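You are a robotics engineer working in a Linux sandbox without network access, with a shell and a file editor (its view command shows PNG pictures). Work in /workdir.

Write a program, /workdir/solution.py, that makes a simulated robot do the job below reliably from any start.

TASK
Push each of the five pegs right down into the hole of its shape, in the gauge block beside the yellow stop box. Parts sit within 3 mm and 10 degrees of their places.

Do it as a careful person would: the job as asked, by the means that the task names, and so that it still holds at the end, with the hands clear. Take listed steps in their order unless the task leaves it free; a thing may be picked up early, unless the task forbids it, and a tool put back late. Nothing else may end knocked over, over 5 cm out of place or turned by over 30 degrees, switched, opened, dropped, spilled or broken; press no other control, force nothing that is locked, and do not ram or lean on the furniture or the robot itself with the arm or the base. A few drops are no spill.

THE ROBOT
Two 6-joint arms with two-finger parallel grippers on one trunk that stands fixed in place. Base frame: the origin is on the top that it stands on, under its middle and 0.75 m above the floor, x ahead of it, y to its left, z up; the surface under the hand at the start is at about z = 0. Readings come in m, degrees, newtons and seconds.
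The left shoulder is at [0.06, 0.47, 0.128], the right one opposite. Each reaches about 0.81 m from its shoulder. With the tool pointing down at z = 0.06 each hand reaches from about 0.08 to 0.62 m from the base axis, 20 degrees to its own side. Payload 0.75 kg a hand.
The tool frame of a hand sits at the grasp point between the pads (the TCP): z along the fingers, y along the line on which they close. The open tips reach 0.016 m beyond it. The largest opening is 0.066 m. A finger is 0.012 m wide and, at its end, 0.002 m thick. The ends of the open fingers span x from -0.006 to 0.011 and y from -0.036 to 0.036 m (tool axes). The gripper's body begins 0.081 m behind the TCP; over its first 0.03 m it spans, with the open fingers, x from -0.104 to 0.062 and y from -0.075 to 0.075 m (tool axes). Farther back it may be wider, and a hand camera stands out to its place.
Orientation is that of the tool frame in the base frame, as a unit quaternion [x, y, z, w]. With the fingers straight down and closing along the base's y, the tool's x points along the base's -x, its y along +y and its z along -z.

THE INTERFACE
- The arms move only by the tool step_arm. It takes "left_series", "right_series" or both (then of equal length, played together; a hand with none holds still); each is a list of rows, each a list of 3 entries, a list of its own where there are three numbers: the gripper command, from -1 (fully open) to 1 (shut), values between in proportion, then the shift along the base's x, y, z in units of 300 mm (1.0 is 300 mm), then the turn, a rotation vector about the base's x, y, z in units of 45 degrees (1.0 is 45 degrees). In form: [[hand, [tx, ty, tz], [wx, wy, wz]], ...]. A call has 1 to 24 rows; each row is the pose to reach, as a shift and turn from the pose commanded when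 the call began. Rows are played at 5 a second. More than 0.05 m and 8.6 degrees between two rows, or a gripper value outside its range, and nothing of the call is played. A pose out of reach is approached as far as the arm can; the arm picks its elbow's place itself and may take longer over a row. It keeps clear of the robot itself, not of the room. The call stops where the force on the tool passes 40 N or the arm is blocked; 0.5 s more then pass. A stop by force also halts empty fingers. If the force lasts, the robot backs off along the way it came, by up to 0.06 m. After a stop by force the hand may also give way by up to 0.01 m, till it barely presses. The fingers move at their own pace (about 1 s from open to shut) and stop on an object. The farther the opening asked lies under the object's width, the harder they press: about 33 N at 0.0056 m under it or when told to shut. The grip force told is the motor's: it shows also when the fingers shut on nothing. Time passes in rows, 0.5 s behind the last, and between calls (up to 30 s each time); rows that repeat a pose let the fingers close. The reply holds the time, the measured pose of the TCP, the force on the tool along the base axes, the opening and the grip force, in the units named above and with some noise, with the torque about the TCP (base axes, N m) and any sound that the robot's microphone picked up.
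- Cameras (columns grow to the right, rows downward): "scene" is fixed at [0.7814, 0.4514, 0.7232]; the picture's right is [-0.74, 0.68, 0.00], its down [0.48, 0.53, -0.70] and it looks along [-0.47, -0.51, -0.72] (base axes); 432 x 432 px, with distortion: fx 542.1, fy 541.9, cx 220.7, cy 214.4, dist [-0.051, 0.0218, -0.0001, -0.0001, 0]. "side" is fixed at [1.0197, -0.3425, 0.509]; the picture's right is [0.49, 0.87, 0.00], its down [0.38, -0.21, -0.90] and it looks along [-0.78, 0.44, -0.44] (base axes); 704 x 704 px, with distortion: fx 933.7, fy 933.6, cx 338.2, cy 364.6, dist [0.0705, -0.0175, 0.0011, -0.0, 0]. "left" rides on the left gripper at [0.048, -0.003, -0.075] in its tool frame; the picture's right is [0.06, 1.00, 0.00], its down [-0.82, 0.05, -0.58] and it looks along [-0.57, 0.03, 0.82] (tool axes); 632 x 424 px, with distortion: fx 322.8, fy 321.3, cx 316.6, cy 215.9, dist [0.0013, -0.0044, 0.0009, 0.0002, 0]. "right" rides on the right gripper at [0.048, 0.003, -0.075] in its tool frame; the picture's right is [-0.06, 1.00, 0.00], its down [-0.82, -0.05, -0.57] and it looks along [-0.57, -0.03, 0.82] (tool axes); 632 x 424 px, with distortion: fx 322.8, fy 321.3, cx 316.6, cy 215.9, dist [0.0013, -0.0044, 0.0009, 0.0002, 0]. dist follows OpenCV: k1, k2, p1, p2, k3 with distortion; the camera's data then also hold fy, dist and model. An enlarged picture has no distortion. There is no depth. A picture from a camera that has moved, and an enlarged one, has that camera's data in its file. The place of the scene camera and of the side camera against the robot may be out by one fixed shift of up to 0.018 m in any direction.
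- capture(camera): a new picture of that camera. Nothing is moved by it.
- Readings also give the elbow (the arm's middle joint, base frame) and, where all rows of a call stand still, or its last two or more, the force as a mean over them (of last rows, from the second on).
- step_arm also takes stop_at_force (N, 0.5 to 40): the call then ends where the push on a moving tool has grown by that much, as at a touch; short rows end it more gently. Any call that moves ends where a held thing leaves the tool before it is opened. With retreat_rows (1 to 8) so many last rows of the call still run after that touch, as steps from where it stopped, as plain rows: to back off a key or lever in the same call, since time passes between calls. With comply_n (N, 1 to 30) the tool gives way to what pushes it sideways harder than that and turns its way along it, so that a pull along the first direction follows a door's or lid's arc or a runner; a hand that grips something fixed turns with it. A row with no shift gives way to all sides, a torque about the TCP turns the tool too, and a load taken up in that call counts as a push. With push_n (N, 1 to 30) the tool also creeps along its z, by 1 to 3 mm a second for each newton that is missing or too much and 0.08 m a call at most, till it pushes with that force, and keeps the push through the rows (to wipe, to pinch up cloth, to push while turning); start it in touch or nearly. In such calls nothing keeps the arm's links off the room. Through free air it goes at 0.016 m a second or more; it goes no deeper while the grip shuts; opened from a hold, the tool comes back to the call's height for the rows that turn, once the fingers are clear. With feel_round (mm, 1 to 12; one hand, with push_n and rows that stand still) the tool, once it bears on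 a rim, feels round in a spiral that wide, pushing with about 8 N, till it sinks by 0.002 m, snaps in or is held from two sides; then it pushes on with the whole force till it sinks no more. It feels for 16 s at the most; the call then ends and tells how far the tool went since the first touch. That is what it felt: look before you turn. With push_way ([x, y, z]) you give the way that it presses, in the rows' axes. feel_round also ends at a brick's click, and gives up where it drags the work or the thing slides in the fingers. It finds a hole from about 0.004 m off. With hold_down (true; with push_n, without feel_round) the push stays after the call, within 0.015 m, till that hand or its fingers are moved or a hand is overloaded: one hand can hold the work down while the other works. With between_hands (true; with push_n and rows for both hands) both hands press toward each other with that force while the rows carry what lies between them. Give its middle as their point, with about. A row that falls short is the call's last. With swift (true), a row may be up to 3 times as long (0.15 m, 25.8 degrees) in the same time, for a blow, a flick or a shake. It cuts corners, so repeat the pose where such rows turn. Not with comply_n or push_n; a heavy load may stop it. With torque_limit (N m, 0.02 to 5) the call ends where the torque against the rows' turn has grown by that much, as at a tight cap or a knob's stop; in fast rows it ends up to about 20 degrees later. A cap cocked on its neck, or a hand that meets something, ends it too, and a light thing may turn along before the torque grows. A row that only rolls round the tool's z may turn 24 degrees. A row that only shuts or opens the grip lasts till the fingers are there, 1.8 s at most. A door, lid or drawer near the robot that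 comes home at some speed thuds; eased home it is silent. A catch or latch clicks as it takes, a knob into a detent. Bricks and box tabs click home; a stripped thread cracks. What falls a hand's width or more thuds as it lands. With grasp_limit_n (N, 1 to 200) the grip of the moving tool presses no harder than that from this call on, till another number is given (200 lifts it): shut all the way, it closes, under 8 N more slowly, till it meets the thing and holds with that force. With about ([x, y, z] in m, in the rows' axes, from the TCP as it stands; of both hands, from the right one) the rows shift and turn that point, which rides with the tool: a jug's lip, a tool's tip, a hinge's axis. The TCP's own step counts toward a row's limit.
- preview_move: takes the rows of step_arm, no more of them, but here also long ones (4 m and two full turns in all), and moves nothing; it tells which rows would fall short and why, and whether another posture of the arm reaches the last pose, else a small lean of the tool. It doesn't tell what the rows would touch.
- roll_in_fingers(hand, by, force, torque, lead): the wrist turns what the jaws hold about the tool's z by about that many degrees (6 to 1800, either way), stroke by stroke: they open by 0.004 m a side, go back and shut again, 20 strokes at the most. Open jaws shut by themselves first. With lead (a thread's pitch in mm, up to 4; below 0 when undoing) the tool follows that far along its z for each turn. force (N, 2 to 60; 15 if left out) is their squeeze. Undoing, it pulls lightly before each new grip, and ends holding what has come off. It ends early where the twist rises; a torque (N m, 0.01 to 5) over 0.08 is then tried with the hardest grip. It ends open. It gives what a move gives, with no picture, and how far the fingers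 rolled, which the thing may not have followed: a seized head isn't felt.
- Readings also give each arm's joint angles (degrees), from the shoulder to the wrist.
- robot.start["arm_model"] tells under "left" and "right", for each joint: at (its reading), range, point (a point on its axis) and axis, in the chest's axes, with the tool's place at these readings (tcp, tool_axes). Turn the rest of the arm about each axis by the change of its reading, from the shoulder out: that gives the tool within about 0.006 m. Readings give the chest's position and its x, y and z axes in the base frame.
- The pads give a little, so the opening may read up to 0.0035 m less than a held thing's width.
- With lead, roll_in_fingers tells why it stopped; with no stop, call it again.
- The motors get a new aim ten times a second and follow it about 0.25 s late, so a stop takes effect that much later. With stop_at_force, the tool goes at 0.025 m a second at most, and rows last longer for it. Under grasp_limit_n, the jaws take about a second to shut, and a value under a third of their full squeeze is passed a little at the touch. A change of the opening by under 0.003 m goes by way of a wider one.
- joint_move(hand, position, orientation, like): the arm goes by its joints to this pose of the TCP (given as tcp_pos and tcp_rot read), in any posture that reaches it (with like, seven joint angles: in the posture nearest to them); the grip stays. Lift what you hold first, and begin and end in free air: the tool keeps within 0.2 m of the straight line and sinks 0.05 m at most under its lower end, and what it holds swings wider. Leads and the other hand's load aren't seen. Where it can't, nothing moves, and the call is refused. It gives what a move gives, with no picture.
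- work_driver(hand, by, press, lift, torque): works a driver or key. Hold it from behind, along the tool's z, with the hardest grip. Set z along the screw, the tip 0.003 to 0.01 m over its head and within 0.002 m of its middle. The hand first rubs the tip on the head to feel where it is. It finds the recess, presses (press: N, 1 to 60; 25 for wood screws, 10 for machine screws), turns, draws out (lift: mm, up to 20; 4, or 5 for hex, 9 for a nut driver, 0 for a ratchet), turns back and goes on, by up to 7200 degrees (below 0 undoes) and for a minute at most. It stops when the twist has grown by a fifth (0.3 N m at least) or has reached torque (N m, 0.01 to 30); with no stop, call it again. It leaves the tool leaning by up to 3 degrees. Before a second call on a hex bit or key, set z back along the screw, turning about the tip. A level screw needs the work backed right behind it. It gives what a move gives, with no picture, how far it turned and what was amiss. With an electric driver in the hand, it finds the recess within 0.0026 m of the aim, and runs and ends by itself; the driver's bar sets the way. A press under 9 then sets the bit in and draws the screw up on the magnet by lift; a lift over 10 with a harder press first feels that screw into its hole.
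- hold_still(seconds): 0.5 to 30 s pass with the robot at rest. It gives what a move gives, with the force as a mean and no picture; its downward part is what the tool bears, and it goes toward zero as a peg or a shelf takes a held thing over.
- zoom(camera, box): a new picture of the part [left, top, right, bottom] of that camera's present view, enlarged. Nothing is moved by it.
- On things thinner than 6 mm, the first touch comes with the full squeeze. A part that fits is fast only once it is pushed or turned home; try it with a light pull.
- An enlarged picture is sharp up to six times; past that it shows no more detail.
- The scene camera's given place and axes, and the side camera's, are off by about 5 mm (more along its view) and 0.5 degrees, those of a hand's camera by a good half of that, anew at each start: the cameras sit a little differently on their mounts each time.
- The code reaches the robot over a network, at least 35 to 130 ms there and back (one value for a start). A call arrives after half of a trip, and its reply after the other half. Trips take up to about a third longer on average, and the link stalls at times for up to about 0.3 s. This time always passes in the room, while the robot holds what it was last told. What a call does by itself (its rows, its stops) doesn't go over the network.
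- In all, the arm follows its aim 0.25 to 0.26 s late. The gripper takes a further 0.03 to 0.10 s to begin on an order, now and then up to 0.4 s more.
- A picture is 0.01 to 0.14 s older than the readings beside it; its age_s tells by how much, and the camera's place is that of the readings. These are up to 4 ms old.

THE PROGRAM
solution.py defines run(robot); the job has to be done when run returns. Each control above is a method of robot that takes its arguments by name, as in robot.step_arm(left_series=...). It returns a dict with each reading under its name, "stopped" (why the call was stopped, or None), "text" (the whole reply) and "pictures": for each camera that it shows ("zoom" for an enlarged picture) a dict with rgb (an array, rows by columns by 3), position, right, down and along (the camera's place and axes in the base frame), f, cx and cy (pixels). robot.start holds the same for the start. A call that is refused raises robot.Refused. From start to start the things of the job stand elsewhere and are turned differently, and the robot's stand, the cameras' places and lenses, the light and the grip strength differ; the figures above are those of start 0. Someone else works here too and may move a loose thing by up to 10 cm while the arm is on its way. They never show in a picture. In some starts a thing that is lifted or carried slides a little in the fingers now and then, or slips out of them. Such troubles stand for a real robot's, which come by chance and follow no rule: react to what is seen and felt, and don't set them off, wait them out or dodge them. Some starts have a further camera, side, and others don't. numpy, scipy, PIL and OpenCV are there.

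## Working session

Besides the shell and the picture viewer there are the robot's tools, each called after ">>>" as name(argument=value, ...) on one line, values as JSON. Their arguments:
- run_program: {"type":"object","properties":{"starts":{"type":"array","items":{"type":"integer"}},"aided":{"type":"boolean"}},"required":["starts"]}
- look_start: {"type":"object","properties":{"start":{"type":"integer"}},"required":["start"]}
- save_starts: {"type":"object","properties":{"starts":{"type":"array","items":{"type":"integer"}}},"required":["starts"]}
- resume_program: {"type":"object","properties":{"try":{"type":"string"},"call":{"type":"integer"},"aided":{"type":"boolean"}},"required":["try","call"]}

Start 0 reads:
clock: 0.0
left_tcp_pos: [0.3066, 0.1766, 0.2525]
left_tcp_rot: [0.001, 1.0, 0.004, -0.004]
left_force: [0.8, -0.1, 0.4]
left_torque: [0.03, -0.03, 0.01]
left_width: 0.0659
left_grasp_force: 0.1
left_joint angles: [49.9, 5.3, 0.0, 78.7, 0.1, 96.6, 49.8]
left_elbow: [0.1154, 0.4058, 0.4215]
right_tcp_pos: [0.2754, -0.0911, 0.2822]
right_tcp_rot: [0.0, 1.0, -0.005, -0.003]
right_force: [0.3, 0.7, 0.2]
right_torque: [0.03, 0.03, 0.0]
right_width: 0.066
right_grasp_force: 0.0
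right_joint angles: [60.4, 18.5, 0.0, 54.5, 0.0, 107.8, 60.3]
right_elbow: [0.1363, -0.339, 0.3928]
chest position: [0.0002, -0.0001, 0.128]
chest axes: [[1.0, -0.0002, 0.0], [0.0002, 1.0, 0.0], [0.0, 0.0, 1.0]]
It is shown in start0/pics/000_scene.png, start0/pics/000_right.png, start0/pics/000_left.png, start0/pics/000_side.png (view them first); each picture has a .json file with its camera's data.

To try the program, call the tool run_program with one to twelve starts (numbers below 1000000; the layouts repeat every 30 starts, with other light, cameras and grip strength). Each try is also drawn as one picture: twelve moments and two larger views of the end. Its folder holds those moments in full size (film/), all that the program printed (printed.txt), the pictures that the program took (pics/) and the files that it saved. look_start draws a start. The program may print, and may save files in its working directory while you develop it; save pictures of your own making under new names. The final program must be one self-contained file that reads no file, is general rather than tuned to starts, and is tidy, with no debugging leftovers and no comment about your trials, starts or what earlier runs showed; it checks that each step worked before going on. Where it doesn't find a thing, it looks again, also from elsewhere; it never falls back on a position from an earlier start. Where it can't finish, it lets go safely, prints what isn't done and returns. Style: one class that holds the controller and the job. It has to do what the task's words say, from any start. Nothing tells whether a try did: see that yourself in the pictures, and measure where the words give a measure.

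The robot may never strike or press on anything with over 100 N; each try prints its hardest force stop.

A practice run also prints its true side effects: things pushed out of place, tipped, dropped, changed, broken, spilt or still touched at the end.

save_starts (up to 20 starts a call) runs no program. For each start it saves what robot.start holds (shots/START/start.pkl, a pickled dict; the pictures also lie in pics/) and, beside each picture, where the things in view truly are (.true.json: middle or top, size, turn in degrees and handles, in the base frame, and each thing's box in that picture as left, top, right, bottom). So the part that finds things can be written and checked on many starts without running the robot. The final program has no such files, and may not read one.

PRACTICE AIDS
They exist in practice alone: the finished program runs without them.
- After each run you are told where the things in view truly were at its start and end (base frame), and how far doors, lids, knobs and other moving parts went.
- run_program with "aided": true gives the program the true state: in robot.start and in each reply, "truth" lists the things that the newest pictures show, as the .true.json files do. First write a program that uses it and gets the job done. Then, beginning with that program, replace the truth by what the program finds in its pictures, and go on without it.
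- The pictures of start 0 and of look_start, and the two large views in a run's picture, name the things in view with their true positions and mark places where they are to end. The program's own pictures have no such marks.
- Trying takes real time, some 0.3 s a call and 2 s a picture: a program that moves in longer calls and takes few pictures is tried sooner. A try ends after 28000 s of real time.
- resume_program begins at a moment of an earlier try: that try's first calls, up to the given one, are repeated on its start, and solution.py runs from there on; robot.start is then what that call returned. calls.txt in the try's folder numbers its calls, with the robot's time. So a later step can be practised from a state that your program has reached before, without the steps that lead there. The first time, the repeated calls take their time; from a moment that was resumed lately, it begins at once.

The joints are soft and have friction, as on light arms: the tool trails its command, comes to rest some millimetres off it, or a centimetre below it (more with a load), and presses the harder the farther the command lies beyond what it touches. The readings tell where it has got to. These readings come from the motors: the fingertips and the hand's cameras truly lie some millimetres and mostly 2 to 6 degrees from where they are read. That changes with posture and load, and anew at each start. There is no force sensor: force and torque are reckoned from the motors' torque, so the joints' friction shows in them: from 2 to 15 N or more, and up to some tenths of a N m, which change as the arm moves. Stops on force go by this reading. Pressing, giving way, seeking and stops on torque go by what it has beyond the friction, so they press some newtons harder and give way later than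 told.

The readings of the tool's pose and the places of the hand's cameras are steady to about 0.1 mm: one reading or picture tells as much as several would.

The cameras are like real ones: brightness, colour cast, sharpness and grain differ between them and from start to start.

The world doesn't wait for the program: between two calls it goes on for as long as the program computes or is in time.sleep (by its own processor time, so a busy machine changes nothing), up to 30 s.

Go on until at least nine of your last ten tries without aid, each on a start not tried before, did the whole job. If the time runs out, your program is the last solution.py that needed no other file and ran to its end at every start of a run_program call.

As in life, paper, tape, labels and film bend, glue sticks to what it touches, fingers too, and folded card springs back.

```bash
cd /workdir; ls -laR . | head -50; cat start0/pics/*.json; nproc; free -g; python3 -V; pip list 2>/dev/null
```

```text
.:
total 16
drwxr-xr-x  4 agent agent 4096 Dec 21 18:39 .
drwxr-xr-x 22 root  root  4096 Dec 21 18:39 ..
drwxr-xr-x  2 agent agent 4096 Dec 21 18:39 pics
drwxr-xr-x  3 agent agent 4096 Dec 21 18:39 start0

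./pics:
total 8
drwxr-xr-x 2 agent agent 4096 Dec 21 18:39 .
drwxr-xr-x 4 agent agent 4096 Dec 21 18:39 ..

./start0:
total 12
drwxr-xr-x 3 agent agent 4096 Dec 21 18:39 .
drwxr-xr-x 4 agent agent 4096 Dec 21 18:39 ..
drwxr-xr-x 2 agent agent 4096 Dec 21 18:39 pics

./start0/pics:
total 1556
drwxr-xr-x 2 agent agent   4096 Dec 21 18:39 .
drwxr-xr-x 3 agent agent   4096 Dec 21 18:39 ..
-rw-r--r-- 1 agent agent    276 Jan  1  1970 000_left.json
-rw-r--r-- 1 agent agent 329117 Jan  1  1970 000_left.png
-rw-r--r-- 1 agent agent    275 Jan  1  1970 000_right.json
-rw-r--r-- 1 agent agent 316995 Jan  1  1970 000_right.png
-rw-r--r-- 1 agent agent    275 Jan  1  1970 000_scene.json
-rw-r--r-- 1 agent agent 294983 Jan  1  1970 000_scene.png
-rw-r--r-- 1 agent agent    273 Jan  1  1970 000_side.json
-rw-r--r-- 1 agent agent 617594 Jan  1  1970 000_side.png
{"position": [0.2591, 0.1731, 0.3286], "right": [-0.0596, 0.9982, 0.0064], "down": [0.8208, 0.0454, 0.5695], "along": [0.5682, 0.0392, -0.8219], "f": 322.8, "cx": 316.6, "cy": 215.9, "fy": 321.3, "dist": [0.0013, -0.0044, 0.0009, 0.0002, 0], "model": "radial", "age_s": 0.034}{"position": [0.2288, -0.087, 0.358], "right": [0.0589, 0.9982, -0.0111], "down": [0.8195, -0.0419, 0.5715], "along": [0.57, -0.0427, -0.8205], "f": 322.8, "cx": 316.6, "cy": 215.9, "fy": 321.3, "dist": [0.0013, -0.0044, 0.0009, 0.0002, 0], "model": "radial", "age_s": 0.046}{"position": [0.7814, 0.4514, 0.7232], "right": [-0.7372, 0.6756, 0.0], "down": [0.4844, 0.5285, -0.6972], "along": [-0.471, -0.514, -0.7169], "f": 542.1, "cx": 220.7, "cy": 214.4, "fy": 541.9, "dist": [-0.051, 0.0218, -0.0001, -0.0001, 0], "model": "radial", "age_s": 0.067}{"position": [1.0197, -0.3425, 0.509], "right": [0.4906, 0.8714, 0.0], "down": [0.3813, -0.2146, -0.8992], "along":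 [-0.7836, 0.4411, -0.4375], "f": 933.7, "cx": 338.2, "cy": 364.6, "fy": 933.6, "dist": [0.0705, -0.0175, 0.0011, -0.0, 0], "model": "radial", "age_s": 0.076}2
               total        used        free      shared  buff/cache   available
Mem:               3           0           3           0           0           3
Swap:              0           0           0
Python 3.13.15
```

View /workdir/start0/pics/000_scene.png

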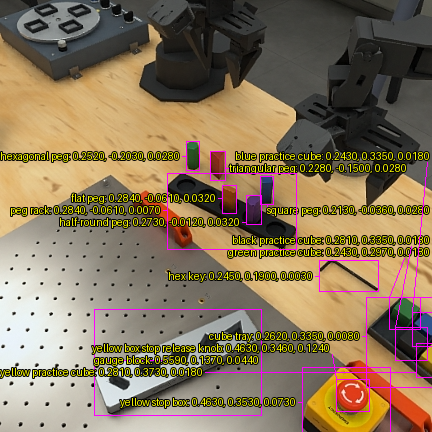

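View /workdir/start0/pics/000_side.png

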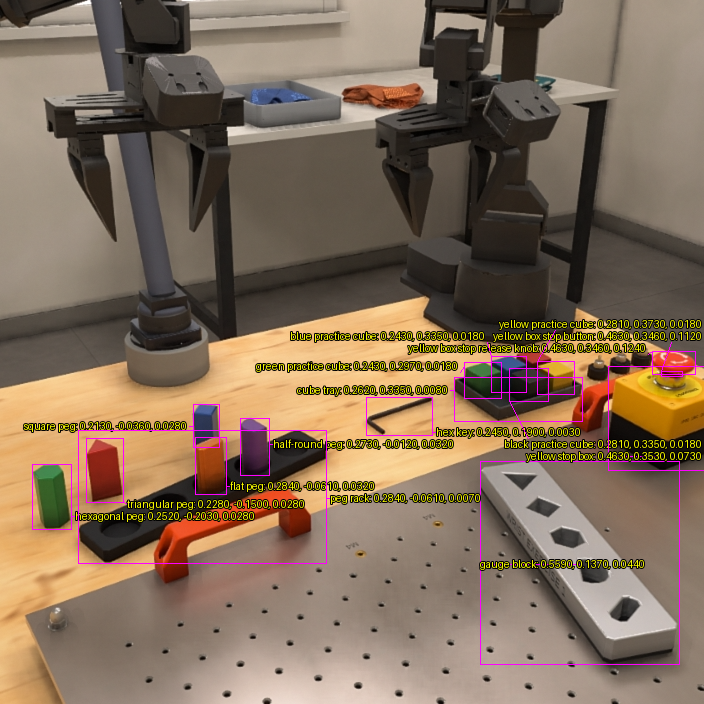

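View /workdir/start0/pics/000_left.png

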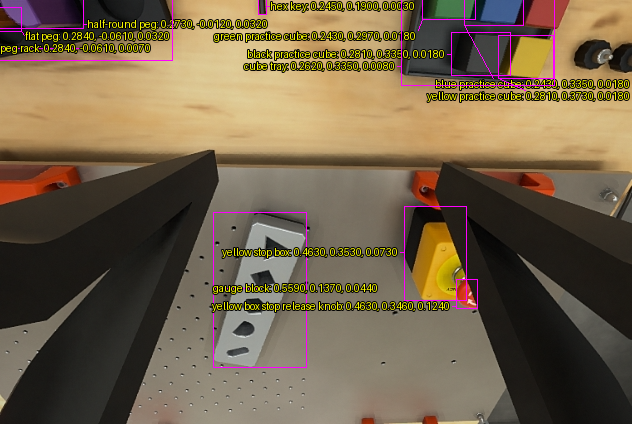

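View /workdir/start0/pics/000_right.png

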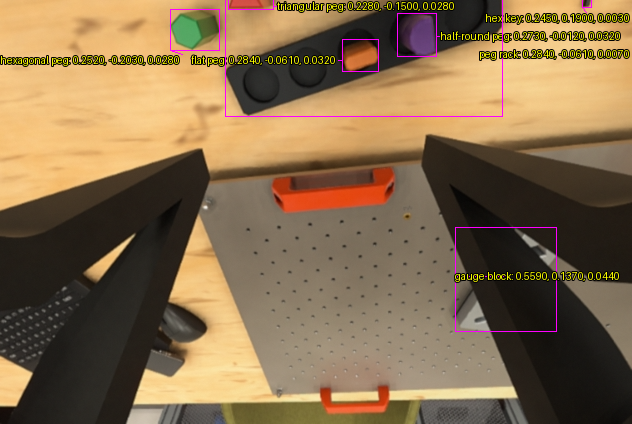

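>>> save_starts(starts=[0,1,2,3,4,5,6,7,8,9,10,11,12,13,14,15,16,17,18,19])

```text
shots/0: start.pkl, pics/000_scene.true.json, pics/000_right.true.json, pics/000_left.true.json, pics/000_side.true.json
shots/1: start.pkl, pics/000_scene.true.json, pics/000_right.true.json, pics/000_left.true.json, pics/000_side.true.json
shots/2: start.pkl, pics/000_scene.true.json, pics/000_right.true.json, pics/000_left.true.json, pics/000_side.true.json
shots/3: start.pkl, pics/000_scene.true.json, pics/000_right.true.json, pics/000_left.true.json, pics/000_side.true.json
shots/4: start.pkl, pics/000_scene.true.json, pics/000_right.true.json, pics/000_left.true.json, pics/000_side.true.json
shots/5: start.pkl, pics/000_scene.true.json, pics/000_right.true.json, pics/000_left.true.json, pics/000_side.true.json
shots/6: start.pkl, pics/000_scene.true.json, pics/000_right.true.json, pics/000_left.true.json, pics/000_side.true.json
shots/7: start.pkl, pics/000_scene.true.json, pics/000_right.true.json, pics/000_left.true.json, pics/000_side.true.json
shots/8: start.pkl, pics/000_scene.true.json, pics/000_right.true.json, pics/000_left.true.json, pics/000_side.true.json
shots/9: start.pkl, pics/000_scene.true.json, pics/000_right.true.json, pics/000_left.true.json, pics/000_side.true.json
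shots/10: start.pkl, pics/000_scene.true.json, pics/000_right.true.json, pics/000_left.true.json, pics/000_side.true.json
shots/11: start.pkl, pics/000_scene.true.json, pics/000_right.true.json, pics/000_left.true.json, pics/000_side.true.json
shots/12: start.pkl, pics/000_scene.true.json, pics/000_right.true.json, pics/000_left.true.json, pics/000_side.true.json
shots/13: start.pkl, pics/000_scene.true.json, pics/000_right.true.json, pics/000_left.true.json, pics/000_side.true.json
shots/14: start.pkl, pics/000_scene.true.json, pics/000_right.true.json, pics/000_left.true.json, pics/000_side.true.json
shots/15: start.pkl, pics/000_scene.true.json, pics/000_right.true.json, pics/000_left.true.json, pics/000_side.true.json
shots/16: start.pkl, pics/000_scene.true.json, pics/000_right.true.json, pics/000_left.true.json, pics/000_side.true.json
shots/17: start.pkl, pics/000_scene.true.json, pics/000_right.true.json, pics/000_left.true.json, pics/000_side.true.json
shots/18: start.pkl, pics/000_scene.true.json, pics/000_right.true.json, pics/000_left.true.json, pics/000_side.true.json
shots/19: start.pkl, pics/000_scene.true.json, pics/000_right.true.json, pics/000_left.true.json, pics/000_side.true.json
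```

>>> save_starts(starts=[20,21,22,23,24,25,26,27,28,29])

```text
shots/20: start.pkl, pics/000_scene.true.json, pics/000_right.true.json, pics/000_left.true.json, pics/000_side.true.json
shots/21: start.pkl, pics/000_scene.true.json, pics/000_right.true.json, pics/000_left.true.json, pics/000_side.true.json
shots/22: start.pkl, pics/000_scene.true.json, pics/000_right.true.json, pics/000_left.true.json, pics/000_side.true.json
shots/23: start.pkl, pics/000_scene.true.json, pics/000_right.true.json, pics/000_left.true.json, pics/000_side.true.json
shots/24: start.pkl, pics/000_scene.true.json, pics/000_right.true.json, pics/000_left.true.json, pics/000_side.true.json
shots/25: start.pkl, pics/000_scene.true.json, pics/000_right.true.json, pics/000_left.true.json, pics/000_side.true.json
shots/26: start.pkl, pics/000_scene.true.json, pics/000_right.true.json, pics/000_left.true.json, pics/000_side.true.json
shots/27: start.pkl, pics/000_scene.true.json, pics/000_right.true.json, pics/000_left.true.json, pics/000_side.true.json
shots/28: start.pkl, pics/000_scene.true.json, pics/000_right.true.json, pics/000_left.true.json, pics/000_side.true.json
shots/29: start.pkl, pics/000_scene.true.json, pics/000_right.true.json, pics/000_left.true.json, pics/000_side.true.json
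```

```bash
cd /workdir; ls shots/0 shots/0/pics; cat shots/0/pics/000_side.true.json; python3 -c "
import pickle
d=pickle.load(open('shots/0/start.pkl','rb'))
for k,v in d.items():
    if k!='pictures': print(k,':',v)
for k,v in d['pictures'].items(): print(k,{a:b for a,b in v.items() if a!='rgb'})
"; python3 -c "import cv2,scipy,numpy;print(cv2.__version__,scipy.__version__,numpy.__version__)"; python3 -c "import matplotlib"; python3 -c "import torch"; python3 -c "import mujoco"; which gcc g++
```

```text
shots/0:
pics
start.pkl

shots/0/pics:
000_left.json
000_left.png
000_left.true.json
000_right.json
000_right.png
000_right.true.json
000_scene.json
000_scene.png
000_scene.true.json
000_side.json
000_side.png
000_side.true.json
{"time_s": 0.0, "things": [{"name": "gauge block", "centre": [0.559, 0.137, 0.044], "size": [0.23, 0.056, 0.024], "yaw": -15.0, "tilt": 0, "foot_top_z": [0.032, 0.056], "box": [480, 461, 679, 664]}, {"name": "triangular peg", "centre": [0.228, -0.15, 0.028], "size": [0.025, 0.029, 0.055], "yaw": -4.0, "tilt": 0, "foot_top_z": [0.0, 0.055], "box": [86, 438, 123, 502]}, {"name": "square peg", "centre": [0.213, -0.036, 0.028], "size": [0.02, 0.02, 0.055], "yaw": 140.0, "tilt": 0, "foot_top_z": [0.0, 0.055], "box": [193, 404, 219, 447]}, {"name": "hexagonal peg", "centre": [0.252, -0.203, 0.028], "size": [0.023, 0.027, 0.055], "yaw": -87.0, "tilt": 0, "foot_top_z": [0.0, 0.055], "box": [32, 464, 71, 529]}, {"name": "half-round peg", "centre": [0.273, -0.012, 0.032], "size": [0.02, 0.028, 0.055], "yaw": -77.0, "tilt": 0, "foot_top_z": [0.004, 0.059], "box": [240, 418, 269, 475]}, {"name": "flat peg", "centre": [0.284, -0.061, 0.032], "size": [0.028, 0.012, 0.055], "yaw": -77.0, "tilt": 0, "foot_top_z": [0.004, 0.059], "box": [195, 437, 226, 494]},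 {"name": "yellow box stop release knob", "centre": [0.463, 0.346, 0.124], "handles": [[0.463, 0.346, 0.124]], "moves": "turns", "axis": [0.0, 0.0, -1.0], "pivot": [0.463, 0.346, 0.1], "now": -0.0, "shut_open": [0.0, 40.0], "box": [652, 351, 695, 374]}, {"name": "hex key", "centre": [0.245, 0.19, 0.003], "size": [0.095, 0.036, 0.005], "yaw": -86.0, "tilt": 0, "foot_top_z": [0.0, 0.005], "handles": [[0.229, 0.198, 0.003]], "box": [366, 397, 432, 435]}, {"name": "yellow box stop button", "centre": [0.463, 0.346, 0.112], "handles": [[0.463, 0.346, 0.128]], "moves": "slides", "axis": [0.0, 0.0, -1.0], "now": -0.0, "shut_open": [0.0, 0.005], "box": [661, 371, 682, 376]}, {"name": "green practice cube", "centre": [0.243, 0.297, 0.018], "size": [0.03, 0.03, 0.03], "yaw": -88.0, "tilt": 0, "foot_top_z": [0.003, 0.033], "box": [464, 362, 501, 398]}, {"name": "peg rack", "centre": [0.284, -0.061, 0.007], "size": [0.26, 0.05, 0.014], "yaw": -77.0, "tilt": 0, "foot_top_z": [0.0, 0.014], "box": [78, 430, 326, 563]}, {"name": "black practice cube", "centre": [0.281, 0.335, 0.018], "size": [0.03, 0.03, 0.03], "yaw": -89.0, "tilt": 0, "foot_top_z": [0.003, 0.033], "box": [509, 368, 548, 401]}, {"name": "blue practice cube", "centre": [0.243, 0.335, 0.018], "size": [0.03, 0.03, 0.03], "yaw": -90.0, "tilt": 0, "foot_top_z": [0.003, 0.033], "box": [491, 356, 526, 392]}, {"name": "yellow stop box", "centre": [0.463, 0.353, 0.073], "size": [0.089, 0.072, 0.081], "yaw": -88.0, "tilt": 0, "foot_top_z": [0.032, 0.113], "box": [608, 366, 706, 470]}, {"name": "cube tray", "centre": [0.262, 0.335, 0.008], "size": [0.122, 0.084, 0.016], "yaw": -90.0, "tilt": 0, "foot_top_z": [0.0, 0.016], "box": [454, 377, 582, 421]}, {"name": "yellow practice cube", "centre": [0.281, 0.373, 0.018], "size": [0.03,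 0.03, 0.03], "yaw": -91.0, "tilt": 0, "foot_top_z": [0.003, 0.033], "box": [537, 361, 574, 394]}]}stopped : None
text : clock: 0.0
left_tcp_pos: [0.3066, 0.1766, 0.2525]
left_tcp_rot: [0.001, 1.0, 0.004, -0.004]
left_force: [0.8, -0.1, 0.4]
left_torque: [0.03, -0.03, 0.01]
left_width: 0.0659
left_grasp_force: 0.1
left_joint angles: [49.9, 5.3, 0.0, 78.7, 0.1, 96.6, 49.8]
left_elbow: [0.1154, 0.4058, 0.4215]
right_tcp_pos: [0.2754, -0.0911, 0.2822]
right_tcp_rot: [0.0, 1.0, -0.005, -0.003]
right_force: [0.3, 0.7, 0.2]
right_torque: [0.03, 0.03, 0.0]
right_width: 0.066
right_grasp_force: 0.0
right_joint angles: [60.4, 18.5, 0.0, 54.5, 0.0, 107.8, 60.3]
right_elbow: [0.1363, -0.339, 0.3928]
chest position: [0.0002, -0.0001, 0.128]
chest axes: [[1.0, -0.0002, 0.0], [0.0002, 1.0, 0.0], [0.0, 0.0, 1.0]]
clock : 0.0
left_tcp_pos : [0.3066, 0.1766, 0.2525]
left_tcp_rot : [0.001, 1.0, 0.004, -0.004]
left_force : [0.8, -0.1, 0.4]
left_torque : [0.03, -0.03, 0.01]
left_width : 0.0659
left_grasp_force : 0.1
left_joint angles : [49.9, 5.3, 0.0, 78.7, 0.1, 96.6, 49.8]
left_elbow : [0.1154, 0.4058, 0.4215]
right_tcp_pos : [0.2754, -0.0911, 0.2822]
right_tcp_rot : [0.0, 1.0, -0.005, -0.003]
right_force : [0.3, 0.7, 0.2]
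right_torque : [0.03, 0.03, 0.0]
right_width : 0.066
right_grasp_force : 0.0
right_joint angles : [60.4, 18.5, 0.0, 54.5, 0.0, 107.8, 60.3]
right_elbow : [0.1363, -0.339, 0.3928]
chest position : [0.0002, -0.0001, 0.128]
chest axes : [[1.0, -0.0002, 0.0], [0.0002, 1.0, 0.0], [0.0, 0.0, 1.0]]
arm_model : {'left': {'at': [49.87, 5.3, 0.0, 78.75, 0.14, 96.56, 49.79], 'range': [[-175.0, 175.0], [-104.0, 70.0], [0.0, 0.0], [2.0, 178.0], [-175.0, 175.0], [-105.0, 126.0], [-175.0, 175.0]], 'point': [[0.06, 0.47, -0.048], [0.06, 0.47, 0.0], [0.06, 0.47, 0.0], [0.1161, 0.4035, 0.2933], [0.2443, 0.2514, 0.314], [0.3084, 0.1753, 0.3244], [0.3075, 0.176, 0.2196]], 'axis': [[0.0, 0.0, -1.0], [0.7646, 0.6445, 0.0], [0.0, 0.0, 0.0], [0.7646, 0.6445, 0.0], [-0.641, 0.7605, -0.1037], [0.7648, 0.6443, -0.0025], [0.0087, -0.0065, 0.9999]], 'slides': [False, False, False, False, False, False, False], 'tcp': [0.3067, 0.1766, 0.1246], 'tool_axes': [[-1.0, 0.0008, 0.0079], [0.0009, 1.0, 0.0065], [-0.0079, 0.0065, -0.9999]]}, 'right': {'at': [60.38, 18.47, 0.0, 54.45, 0.05, 107.77, 60.33], 'range': [[-175.0, 175.0], [-104.0, 70.0], [0.0, 0.0], [2.0, 178.0], [-175.0, 175.0], [-105.0, 126.0], [-175.0, 175.0]], 'point': [[0.06, -0.47, -0.048], [0.06, -0.47, 0.0], [0.06, -0.47, 0.0], [0.1349, -0.3383, 0.2657], [0.2294, -0.1721, 0.3245], [0.2766, -0.089, 0.3538], [0.2759, -0.09, 0.2491]], 'axis': [[0.0, 0.0, 1.0], [-0.8693, 0.4943, 0.0], [0.0, 0.0, 0.0], [-0.8693, 0.4943, 0.0], [0.4725, 0.831, 0.2937], [-0.8694, 0.4941, 0.0008], [-0.0066, -0.01, -0.9999]], 'slides': [False, False, False, False, False, False, False], 'tcp': [0.2754, -0.091, 0.1541], 'tool_axes': [[-1.0, -0.0003, 0.0058], [-0.0003, 1.0, -0.01], [-0.0058, -0.01, -0.9999]]}}
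scene {'position': array([0.7814, 0.4514, 0.7232]), 'right': array([-0.7372,  0.6756,  0.    ]), 'down': array([ 0.4844,  0.5285, -0.6972]), 'along': array([-0.471 , -0.514 , -0.7169]), 'f': 542.1, 'cx': 220.7, 'cy': 214.4, 'fy': 541.9, 'dist': array([-0.051 ,  0.0218, -0.0001, -0.0001,  0.    ]), 'model': 'radial', 'age_s': 0.067}
right {'position': array([ 0.2288, -0.087 ,  0.358 ]), 'right': array([ 0.0589,  0.9982, -0.0111]), 'down': array([ 0.8195, -0.0419,  0.5715]), 'along': array([ 0.57  , -0.0427, -0.8205]), 'f': 322.8, 'cx': 316.6, 'cy': 215.9, 'fy': 321.3, 'dist': array([ 0.0013, -0.0044,  0.0009,  0.0002,  0.    ]), 'model': 'radial', 'age_s': 0.046}
left {'position': array([0.2591, 0.1731, 0.3286]), 'right': array([-0.0596,  0.9982,  0.0064]), 'down': array([0.8208, 0.0454, 0.5695]), 'along': array([ 0.5682,  0.0392, -0.8219]), 'f': 322.8, 'cx': 316.6, 'cy': 215.9, 'fy': 321.3, 'dist': array([ 0.0013, -0.0044,  0.0009,  0.0002,  0.    ]), 'model': 'radial', 'age_s': 0.034}
side {'position': array([ 1.0197, -0.3425,  0.509 ]), 'right': array([0.4906, 0.8714, 0.    ]), 'down': array([ 0.3813, -0.2146, -0.8992]), 'along': array([-0.7836,  0.4411, -0.4375]), 'f': 933.7, 'cx': 338.2, 'cy': 364.6, 'fy': 933.6, 'dist': array([ 0.0705, -0.0175,  0.0011, -0.    ,  0.    ]), 'model': 'radial', 'age_s': 0.076}
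4.12.0 1.16.1 2.3.5Traceback (most recent call last):
  File "<string>", line 1, in <module>
    import matplotlib
ModuleNotFoundError: No module named 'matplotlib'
Traceback (most recent call last):
  File "<string>", line 1, in <module>
    import torch
ModuleNotFoundError: No module named 'torch'
which: no gcc in (/usr/local/sbin:/usr/local/bin:/usr/sbin:/usr/bin:/sbin:/bin)
which: no g++ in (/usr/local/sbin:/usr/local/bin:/usr/sbin:/usr/bin:/sbin:/bin)
```

```bash
cd /workdir; cat > lay.py <<'E'
import json,glob,pickle
for s in range(30):
    T={}
    for f in glob.glob(f'shots/{s}/pics/*.true.json'):
        for t in json.load(open(f))['things']: T[t['name']]=t
    d=pickle.load(open(f'shots/{s}/start.pkl','rb'))
    print(s,list(d['pictures']),d['left_tcp_pos'],d['right_tcp_pos'],d['arm_model']['left']['point'][0],d['chest position'])
    for n in T:
        if 'peg' in n or 'gauge' in n or n=='yellow stop box':
            t=T[n];print('    ',n[:8],t['centre'],t['size'],t['yaw'],t['tilt'] or '')
E
python3 lay.py | head -110
```

```text
0 ['scene', 'right', 'left', 'side'] [0.3066, 0.1766, 0.2525] [0.2754, -0.0911, 0.2822] [0.06, 0.47, -0.048] [0.0002, -0.0001, 0.128]
     gauge bl [0.559, 0.137, 0.044] [0.23, 0.056, 0.024] -15.0 
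     triangul [0.228, -0.15, 0.028] [0.025, 0.029, 0.055] -4.0 
     square p [0.213, -0.036, 0.028] [0.02, 0.02, 0.055] 140.0 
     hexagona [0.252, -0.203, 0.028] [0.023, 0.027, 0.055] -87.0 
     half-rou [0.273, -0.012, 0.032] [0.02, 0.028, 0.055] -77.0 
     flat peg [0.284, -0.061, 0.032] [0.028, 0.012, 0.055] -77.0 
     peg rack [0.284, -0.061, 0.007] [0.26, 0.05, 0.014] -77.0 
     yellow s [0.463, 0.353, 0.073] [0.089, 0.072, 0.081] -88.0 
1 ['scene', 'right', 'left', 'side'] [0.2812, 0.2154, 0.303] [0.3434, -0.0871, 0.2504] [0.06, 0.47, -0.048] [0.0, 0.0001, 0.1279]
     gauge bl [0.44, 0.099, 0.044] [0.23, 0.056, 0.024] 132.0 
     triangul [0.277, -0.106, 0.028] [0.025, 0.029, 0.055] -55.0 
     square p [0.207, 0.096, 0.028] [0.02, 0.02, 0.055] -126.0 
     hexagona [0.174, -0.196, 0.028] [0.023, 0.027, 0.055] -128.0 
     half-rou [0.164, 0.01, 0.028] [0.02, 0.028, 0.055] 39.0 
     flat peg [0.23, -0.05, 0.032] [0.028, 0.012, 0.055] -90.0 
     peg rack [0.23, -0.05, 0.007] [0.26, 0.05, 0.014] -90.0 
     yellow s [0.415, 0.357, 0.073] [0.089, 0.072, 0.081] -90.0 
2 ['scene', 'right', 'left', 'side'] [0.304, 0.1819, 0.2518] [0.3481, -0.0673, 0.2497] [0.06, 0.47, -0.048] [0.0, 0.0001, 0.128]
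     gauge bl [0.57, 0.088, 0.044] [0.23, 0.056, 0.024] -88.0 
     triangul [0.227, -0.052, 0.028] [0.025, 0.029, 0.055] -11.0 
     square p [0.22, 0.088, 0.028] [0.02, 0.02, 0.055] -9.0 
     hexagona [0.224, -0.17, 0.028] [0.023, 0.027, 0.055] -68.0 
     half-rou [0.229, 0.014, 0.028] [0.02, 0.028, 0.055] 38.0 
     flat peg [0.28, -0.05, 0.032] [0.028, 0.012, 0.055] -90.0 
     peg rack [0.28, -0.05, 0.007] [0.26, 0.05, 0.014] -90.0 
     yellow s [0.463, 0.326, 0.073] [0.089, 0.072, 0.081] -89.0 
3 ['scene', 'right', 'left', 'side'] [0.338, 0.2911, 0.2528] [0.2896, -0.0167, 0.2501] [0.06, 0.47, -0.048] [0.0001, -0.0, 0.128]
     gauge bl [0.457, 0.139, 0.044] [0.23, 0.056, 0.024] 101.0 
     triangul [0.214, -0.065, 0.028] [0.025, 0.029, 0.055] -98.0 
     square p [0.228, 0.095, 0.028] [0.02, 0.02, 0.055] 171.0 
     hexagona [0.219, -0.133, 0.028] [0.023, 0.027, 0.055] 109.0 
     half-rou [0.216, 0.001, 0.028] [0.02, 0.028, 0.055] 77.0 
     flat peg [0.28, -0.05, 0.032] [0.028, 0.012, 0.055] -90.0 
     yellow s [0.427, 0.331, 0.073] [0.089, 0.072, 0.081] -89.0 
     peg rack [0.28, -0.05, 0.007] [0.26, 0.05, 0.014] -90.0 
4 ['scene', 'right', 'left', 'side'] [0.2966, 0.1945, 0.3118] [0.3399, -0.0999, 0.2511] [0.06, 0.47, -0.048] [-0.0, 0.0001, 0.128]
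     gauge bl [0.523, 0.083, 0.044] [0.23, 0.056, 0.024] -124.0 
     triangul [0.235, -0.094, 0.028] [0.025, 0.029, 0.055] -127.0 
     square p [0.335, 0.08, 0.028] [0.02, 0.02, 0.055] 64.0 
     hexagona [0.334, -0.165, 0.028] [0.023, 0.027, 0.055] 140.0 
     half-rou [0.28, 0.0, 0.032] [0.02, 0.028, 0.055] -90.0 
     flat peg [0.28, -0.05, 0.032] [0.028, 0.012, 0.055] -90.0 
     peg rack [0.28, -0.05, 0.007] [0.26, 0.05, 0.014] -90.0 
     yellow s [0.465, 0.334, 0.073] [0.089, 0.072, 0.081] -89.0 
5 ['scene', 'right', 'left', 'side'] [0.3066, 0.2853, 0.3116] [0.3496, -0.059, 0.2502] [0.06, 0.47, -0.048] [0.0001, 0.0, 0.1279]
     gauge bl [0.491, 0.124, 0.044] [0.23, 0.056, 0.024] 172.0 
     triangul [0.244, -0.114, 0.032] [0.025, 0.029, 0.055] -89.0 
     square p [0.253, 0.099, 0.028] [0.02, 0.02, 0.055] -5.0 
     hexagona [0.176, -0.177, 0.028] [0.023, 0.027, 0.055] 168.0 
     half-rou [0.185, 0.028, 0.028] [0.02, 0.028, 0.055] 19.0 
     flat peg [0.244, -0.068, 0.032] [0.028, 0.012, 0.055] -89.0 
     yellow s [0.397, 0.33, 0.073] [0.089, 0.072, 0.081] -93.0 
     peg rack [0.244, -0.068, 0.007] [0.26, 0.05, 0.014] -89.0 
6 ['scene', 'right', 'left', 'side'] [0.3036, 0.1834, 0.252] [0.2765, -0.0872, 0.2764] [0.06, 0.47, -0.048] [0.0, 0.0, 0.1281]
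     gauge bl [0.598, 0.087, 0.044] [0.23, 0.056, 0.024] 107.0 
     triangul [0.241, -0.113, 0.028] [0.025, 0.029, 0.055] 176.0 
     square p [0.239, 0.066, 0.028] [0.02, 0.02, 0.055] 170.0 
     hexagona [0.31, -0.193, 0.032] [0.023, 0.027, 0.055] -87.0 
     half-rou [0.224, -0.059, 0.028] [0.02, 0.028, 0.055] 93.0 
     flat peg [0.304, -0.093, 0.032] [0.028, 0.012, 0.055] -87.0 
     peg rack [0.304, -0.093, 0.007] [0.26, 0.05, 0.014] -87.0 
     yellow s [0.457, 0.33, 0.073] [0.089, 0.072, 0.081] -86.0 
7 ['scene', 'right', 'left', 'side'] [0.3203, 0.152, 0.2522] [0.33, -0.1288, 0.2516] [0.06, 0.47, -0.048] [0.0001, 0.0, 0.128]
     gauge bl [0.602, 0.074, 0.044] [0.23, 0.056, 0.024] 166.0 
     triangul [0.332, -0.08, 0.028] [0.025, 0.029, 0.055] 4.0 
     square p [0.28, 0.05, 0.032] [0.02, 0.02, 0.055] -90.0 
     hexagona [0.221, -0.156, 0.028] [0.023, 0.027, 0.055] 72.0 
     half-rou [0.218, 0.022, 0.028] [0.02, 0.028, 0.055] 95.0 
     flat peg [0.28, -0.05, 0.032] [0.028, 0.012, 0.055] -90.0 
     peg rack [0.28, -0.05, 0.007] [0.26, 0.05, 0.014] -90.0 
     yellow s [0.446, 0.334, 0.073] [0.089, 0.072, 0.081] -88.0 
8 ['scene', 'right', 'left', 'side'] [0.2867, 0.2089, 0.2884] [0.2893, -0.0224, 0.2502] [0.06, 0.47, -0.048] [-0.0001, 0.0, 0.1279]
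     gauge bl [0.506, 0.141, 0.044] [0.23, 0.056, 0.024] -166.0 
     triangul [0.209, -0.122, 0.028] [0.025, 0.029, 0.055] 37.0 
     square p [0.227, 0.08, 0.028] [0.02, 0.02, 0.055] -53.0 
     hexagona [0.285, -0.198, 0.028] [0.023, 0.027, 0.055] 158.0 
     half-rou [0.222, 0.008, 0.028] [0.02, 0.028, 0.055] 131.0 
     flat peg [0.282, -0.03, 0.032] [0.028, 0.012, 0.055] -91.0 
     peg rack [0.282, -0.03, 0.007] [0.26, 0.05, 0.014] -91.0 
     yellow s [0.428, 0.348, 0.073] [0.089, 0.072, 0.081] -90.0 
9 ['scene', 'right', 'left', 'side'] [0.2951, 0.1966, 0.2987] [0.3498, -0.058, 0.2505] [0.06, 0.47, -0.048] [0.0001, -0.0, 0.1279]
     gauge bl [0.56, 0.088, 0.044] [0.23, 0.056, 0.024] -149.0 
     triangul [0.224, -0.067, 0.028] [0.025, 0.029, 0.055] -119.0 
     square p [0.27, 0.106, 0.028] [0.02, 0.02, 0.055] -66.0 
     hexagona [0.28, -0.15, 0.032] [0.023, 0.027, 0.055] -90.0 
     half-rou [0.225, 0.018, 0.028] [0.02, 0.028, 0.055] -174.0 
     flat peg [0.28, -0.05, 0.032] [0.028, 0.012, 0.055] -90.0 
     peg rack [0.28, -0.05, 0.007] [0.26, 0.05, 0.014] -90.0 
     yellow s [0.405, 0.321, 0.073] [0.089, 0.072, 0.081] -88.0 
10 ['scene', 'right', 'left', 'side'] [0.3102, 0.1718, 0.2718] [0.2801, -0.0762, 0.2917] [0.06, 0.47, -0.048] [0.0, 0.0001, 0.1281]
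     gauge bl [0.575, 0.119, 0.044] [0.23, 0.056, 0.024] 22.0 
     triangul [0.329, -0.05, 0.028] [0.025, 0.029, 0.055] -6.0 
     square p [0.229, 0.076, 0.028] [0.02, 0.02, 0.055] -105.0 
     hexagona [0.333, -0.204, 0.028] [0.023, 0.027, 0.055] 50.0 
     half-rou [0.231, -0.05, 0.028] [0.02, 0.028, 0.055] 143.0 
     flat peg [0.28, -0.05, 0.032] [0.028, 0.012, 0.055] -90.0 
     peg rack [0.28, -0.05, 0.007] [0.26, 0.05, 0.014] -90.0 
     yellow s [0.444, 0.374, 0.073] [0.089, 0.072, 0.081] -90.0 
11 ['scene', 'right', 'left', 'side'] [0.3004, 0.188, 0.2522] [0.337, -0.1082, 0.2505] [0.06, 0.47, -0.048] [-0.0, 0.0002, 0.128]
     gauge bl [0.542, 0.074, 0.044] [0.23, 0.056, 0.024] -20.0 
     triangul [0.28, -0.096, 0.032] [0.025, 0.029, 0.055] -90.0 
     square p [0.222, 0.1, 0.028] [0.02, 0.02, 0.055] 20.0 
     hexagona [0.305, -0.21, 0.028] [0.023, 0.027, 0.055] 93.0 
     half-rou [0.321, 0.053, 0.028] [0.02, 0.028, 0.055] 34.0 
     flat peg [0.28, -0.05, 0.032] [0.028, 0.012, 0.055] -90.0 
     peg rack [0.28, -0.05, 0.007] [0.26, 0.05, 0.014] -90.0 
     yellow s [0.448, 0.31, 0.073] [0.089, 0.072, 0.081] -85.0 
12 ['scene', 'right', 'left', 'side'] [0.3669, 0.3082, 0.2521] [0.2888, -0.0283, 0.2501] [0.06, 0.47, -0.048] [0.0, -0.0001, 0.1281]
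     gauge bl [0.531, 0.153, 0.044] [0.23, 0.056, 0.024] -137.0 Traceback (most recent call last):
  File "/workdir/lay.py", line 10, in <module>
    t=T[n];print('    ',n[:8],t['centre'],t['size'],t['yaw'],t['tilt'] or '')
           ~~~~~^^^^^^^^^^^^^^^^^^^^^^^^^^^^^^^^^^^^^^^^^^^^^^^^^^^^^^^^^^^^^
BrokenPipeError: [Errno 32] Broken pipe
```

```bash
cd /workdir; mkdir -p v; python3 -c "
import cv2,numpy as np
ims=[cv2.resize(cv2.imread(f'shots/{s}/pics/000_scene.png'),(400,400)) for s in range(30)]
for k in range(2):
  cv2.imwrite(f'v/sc{k}.png',np.vstack([np.hstack(ims[k*15+r*5:k*15+r*5+5]) for r in range(3)]))
"
```

```text
(no output)
```

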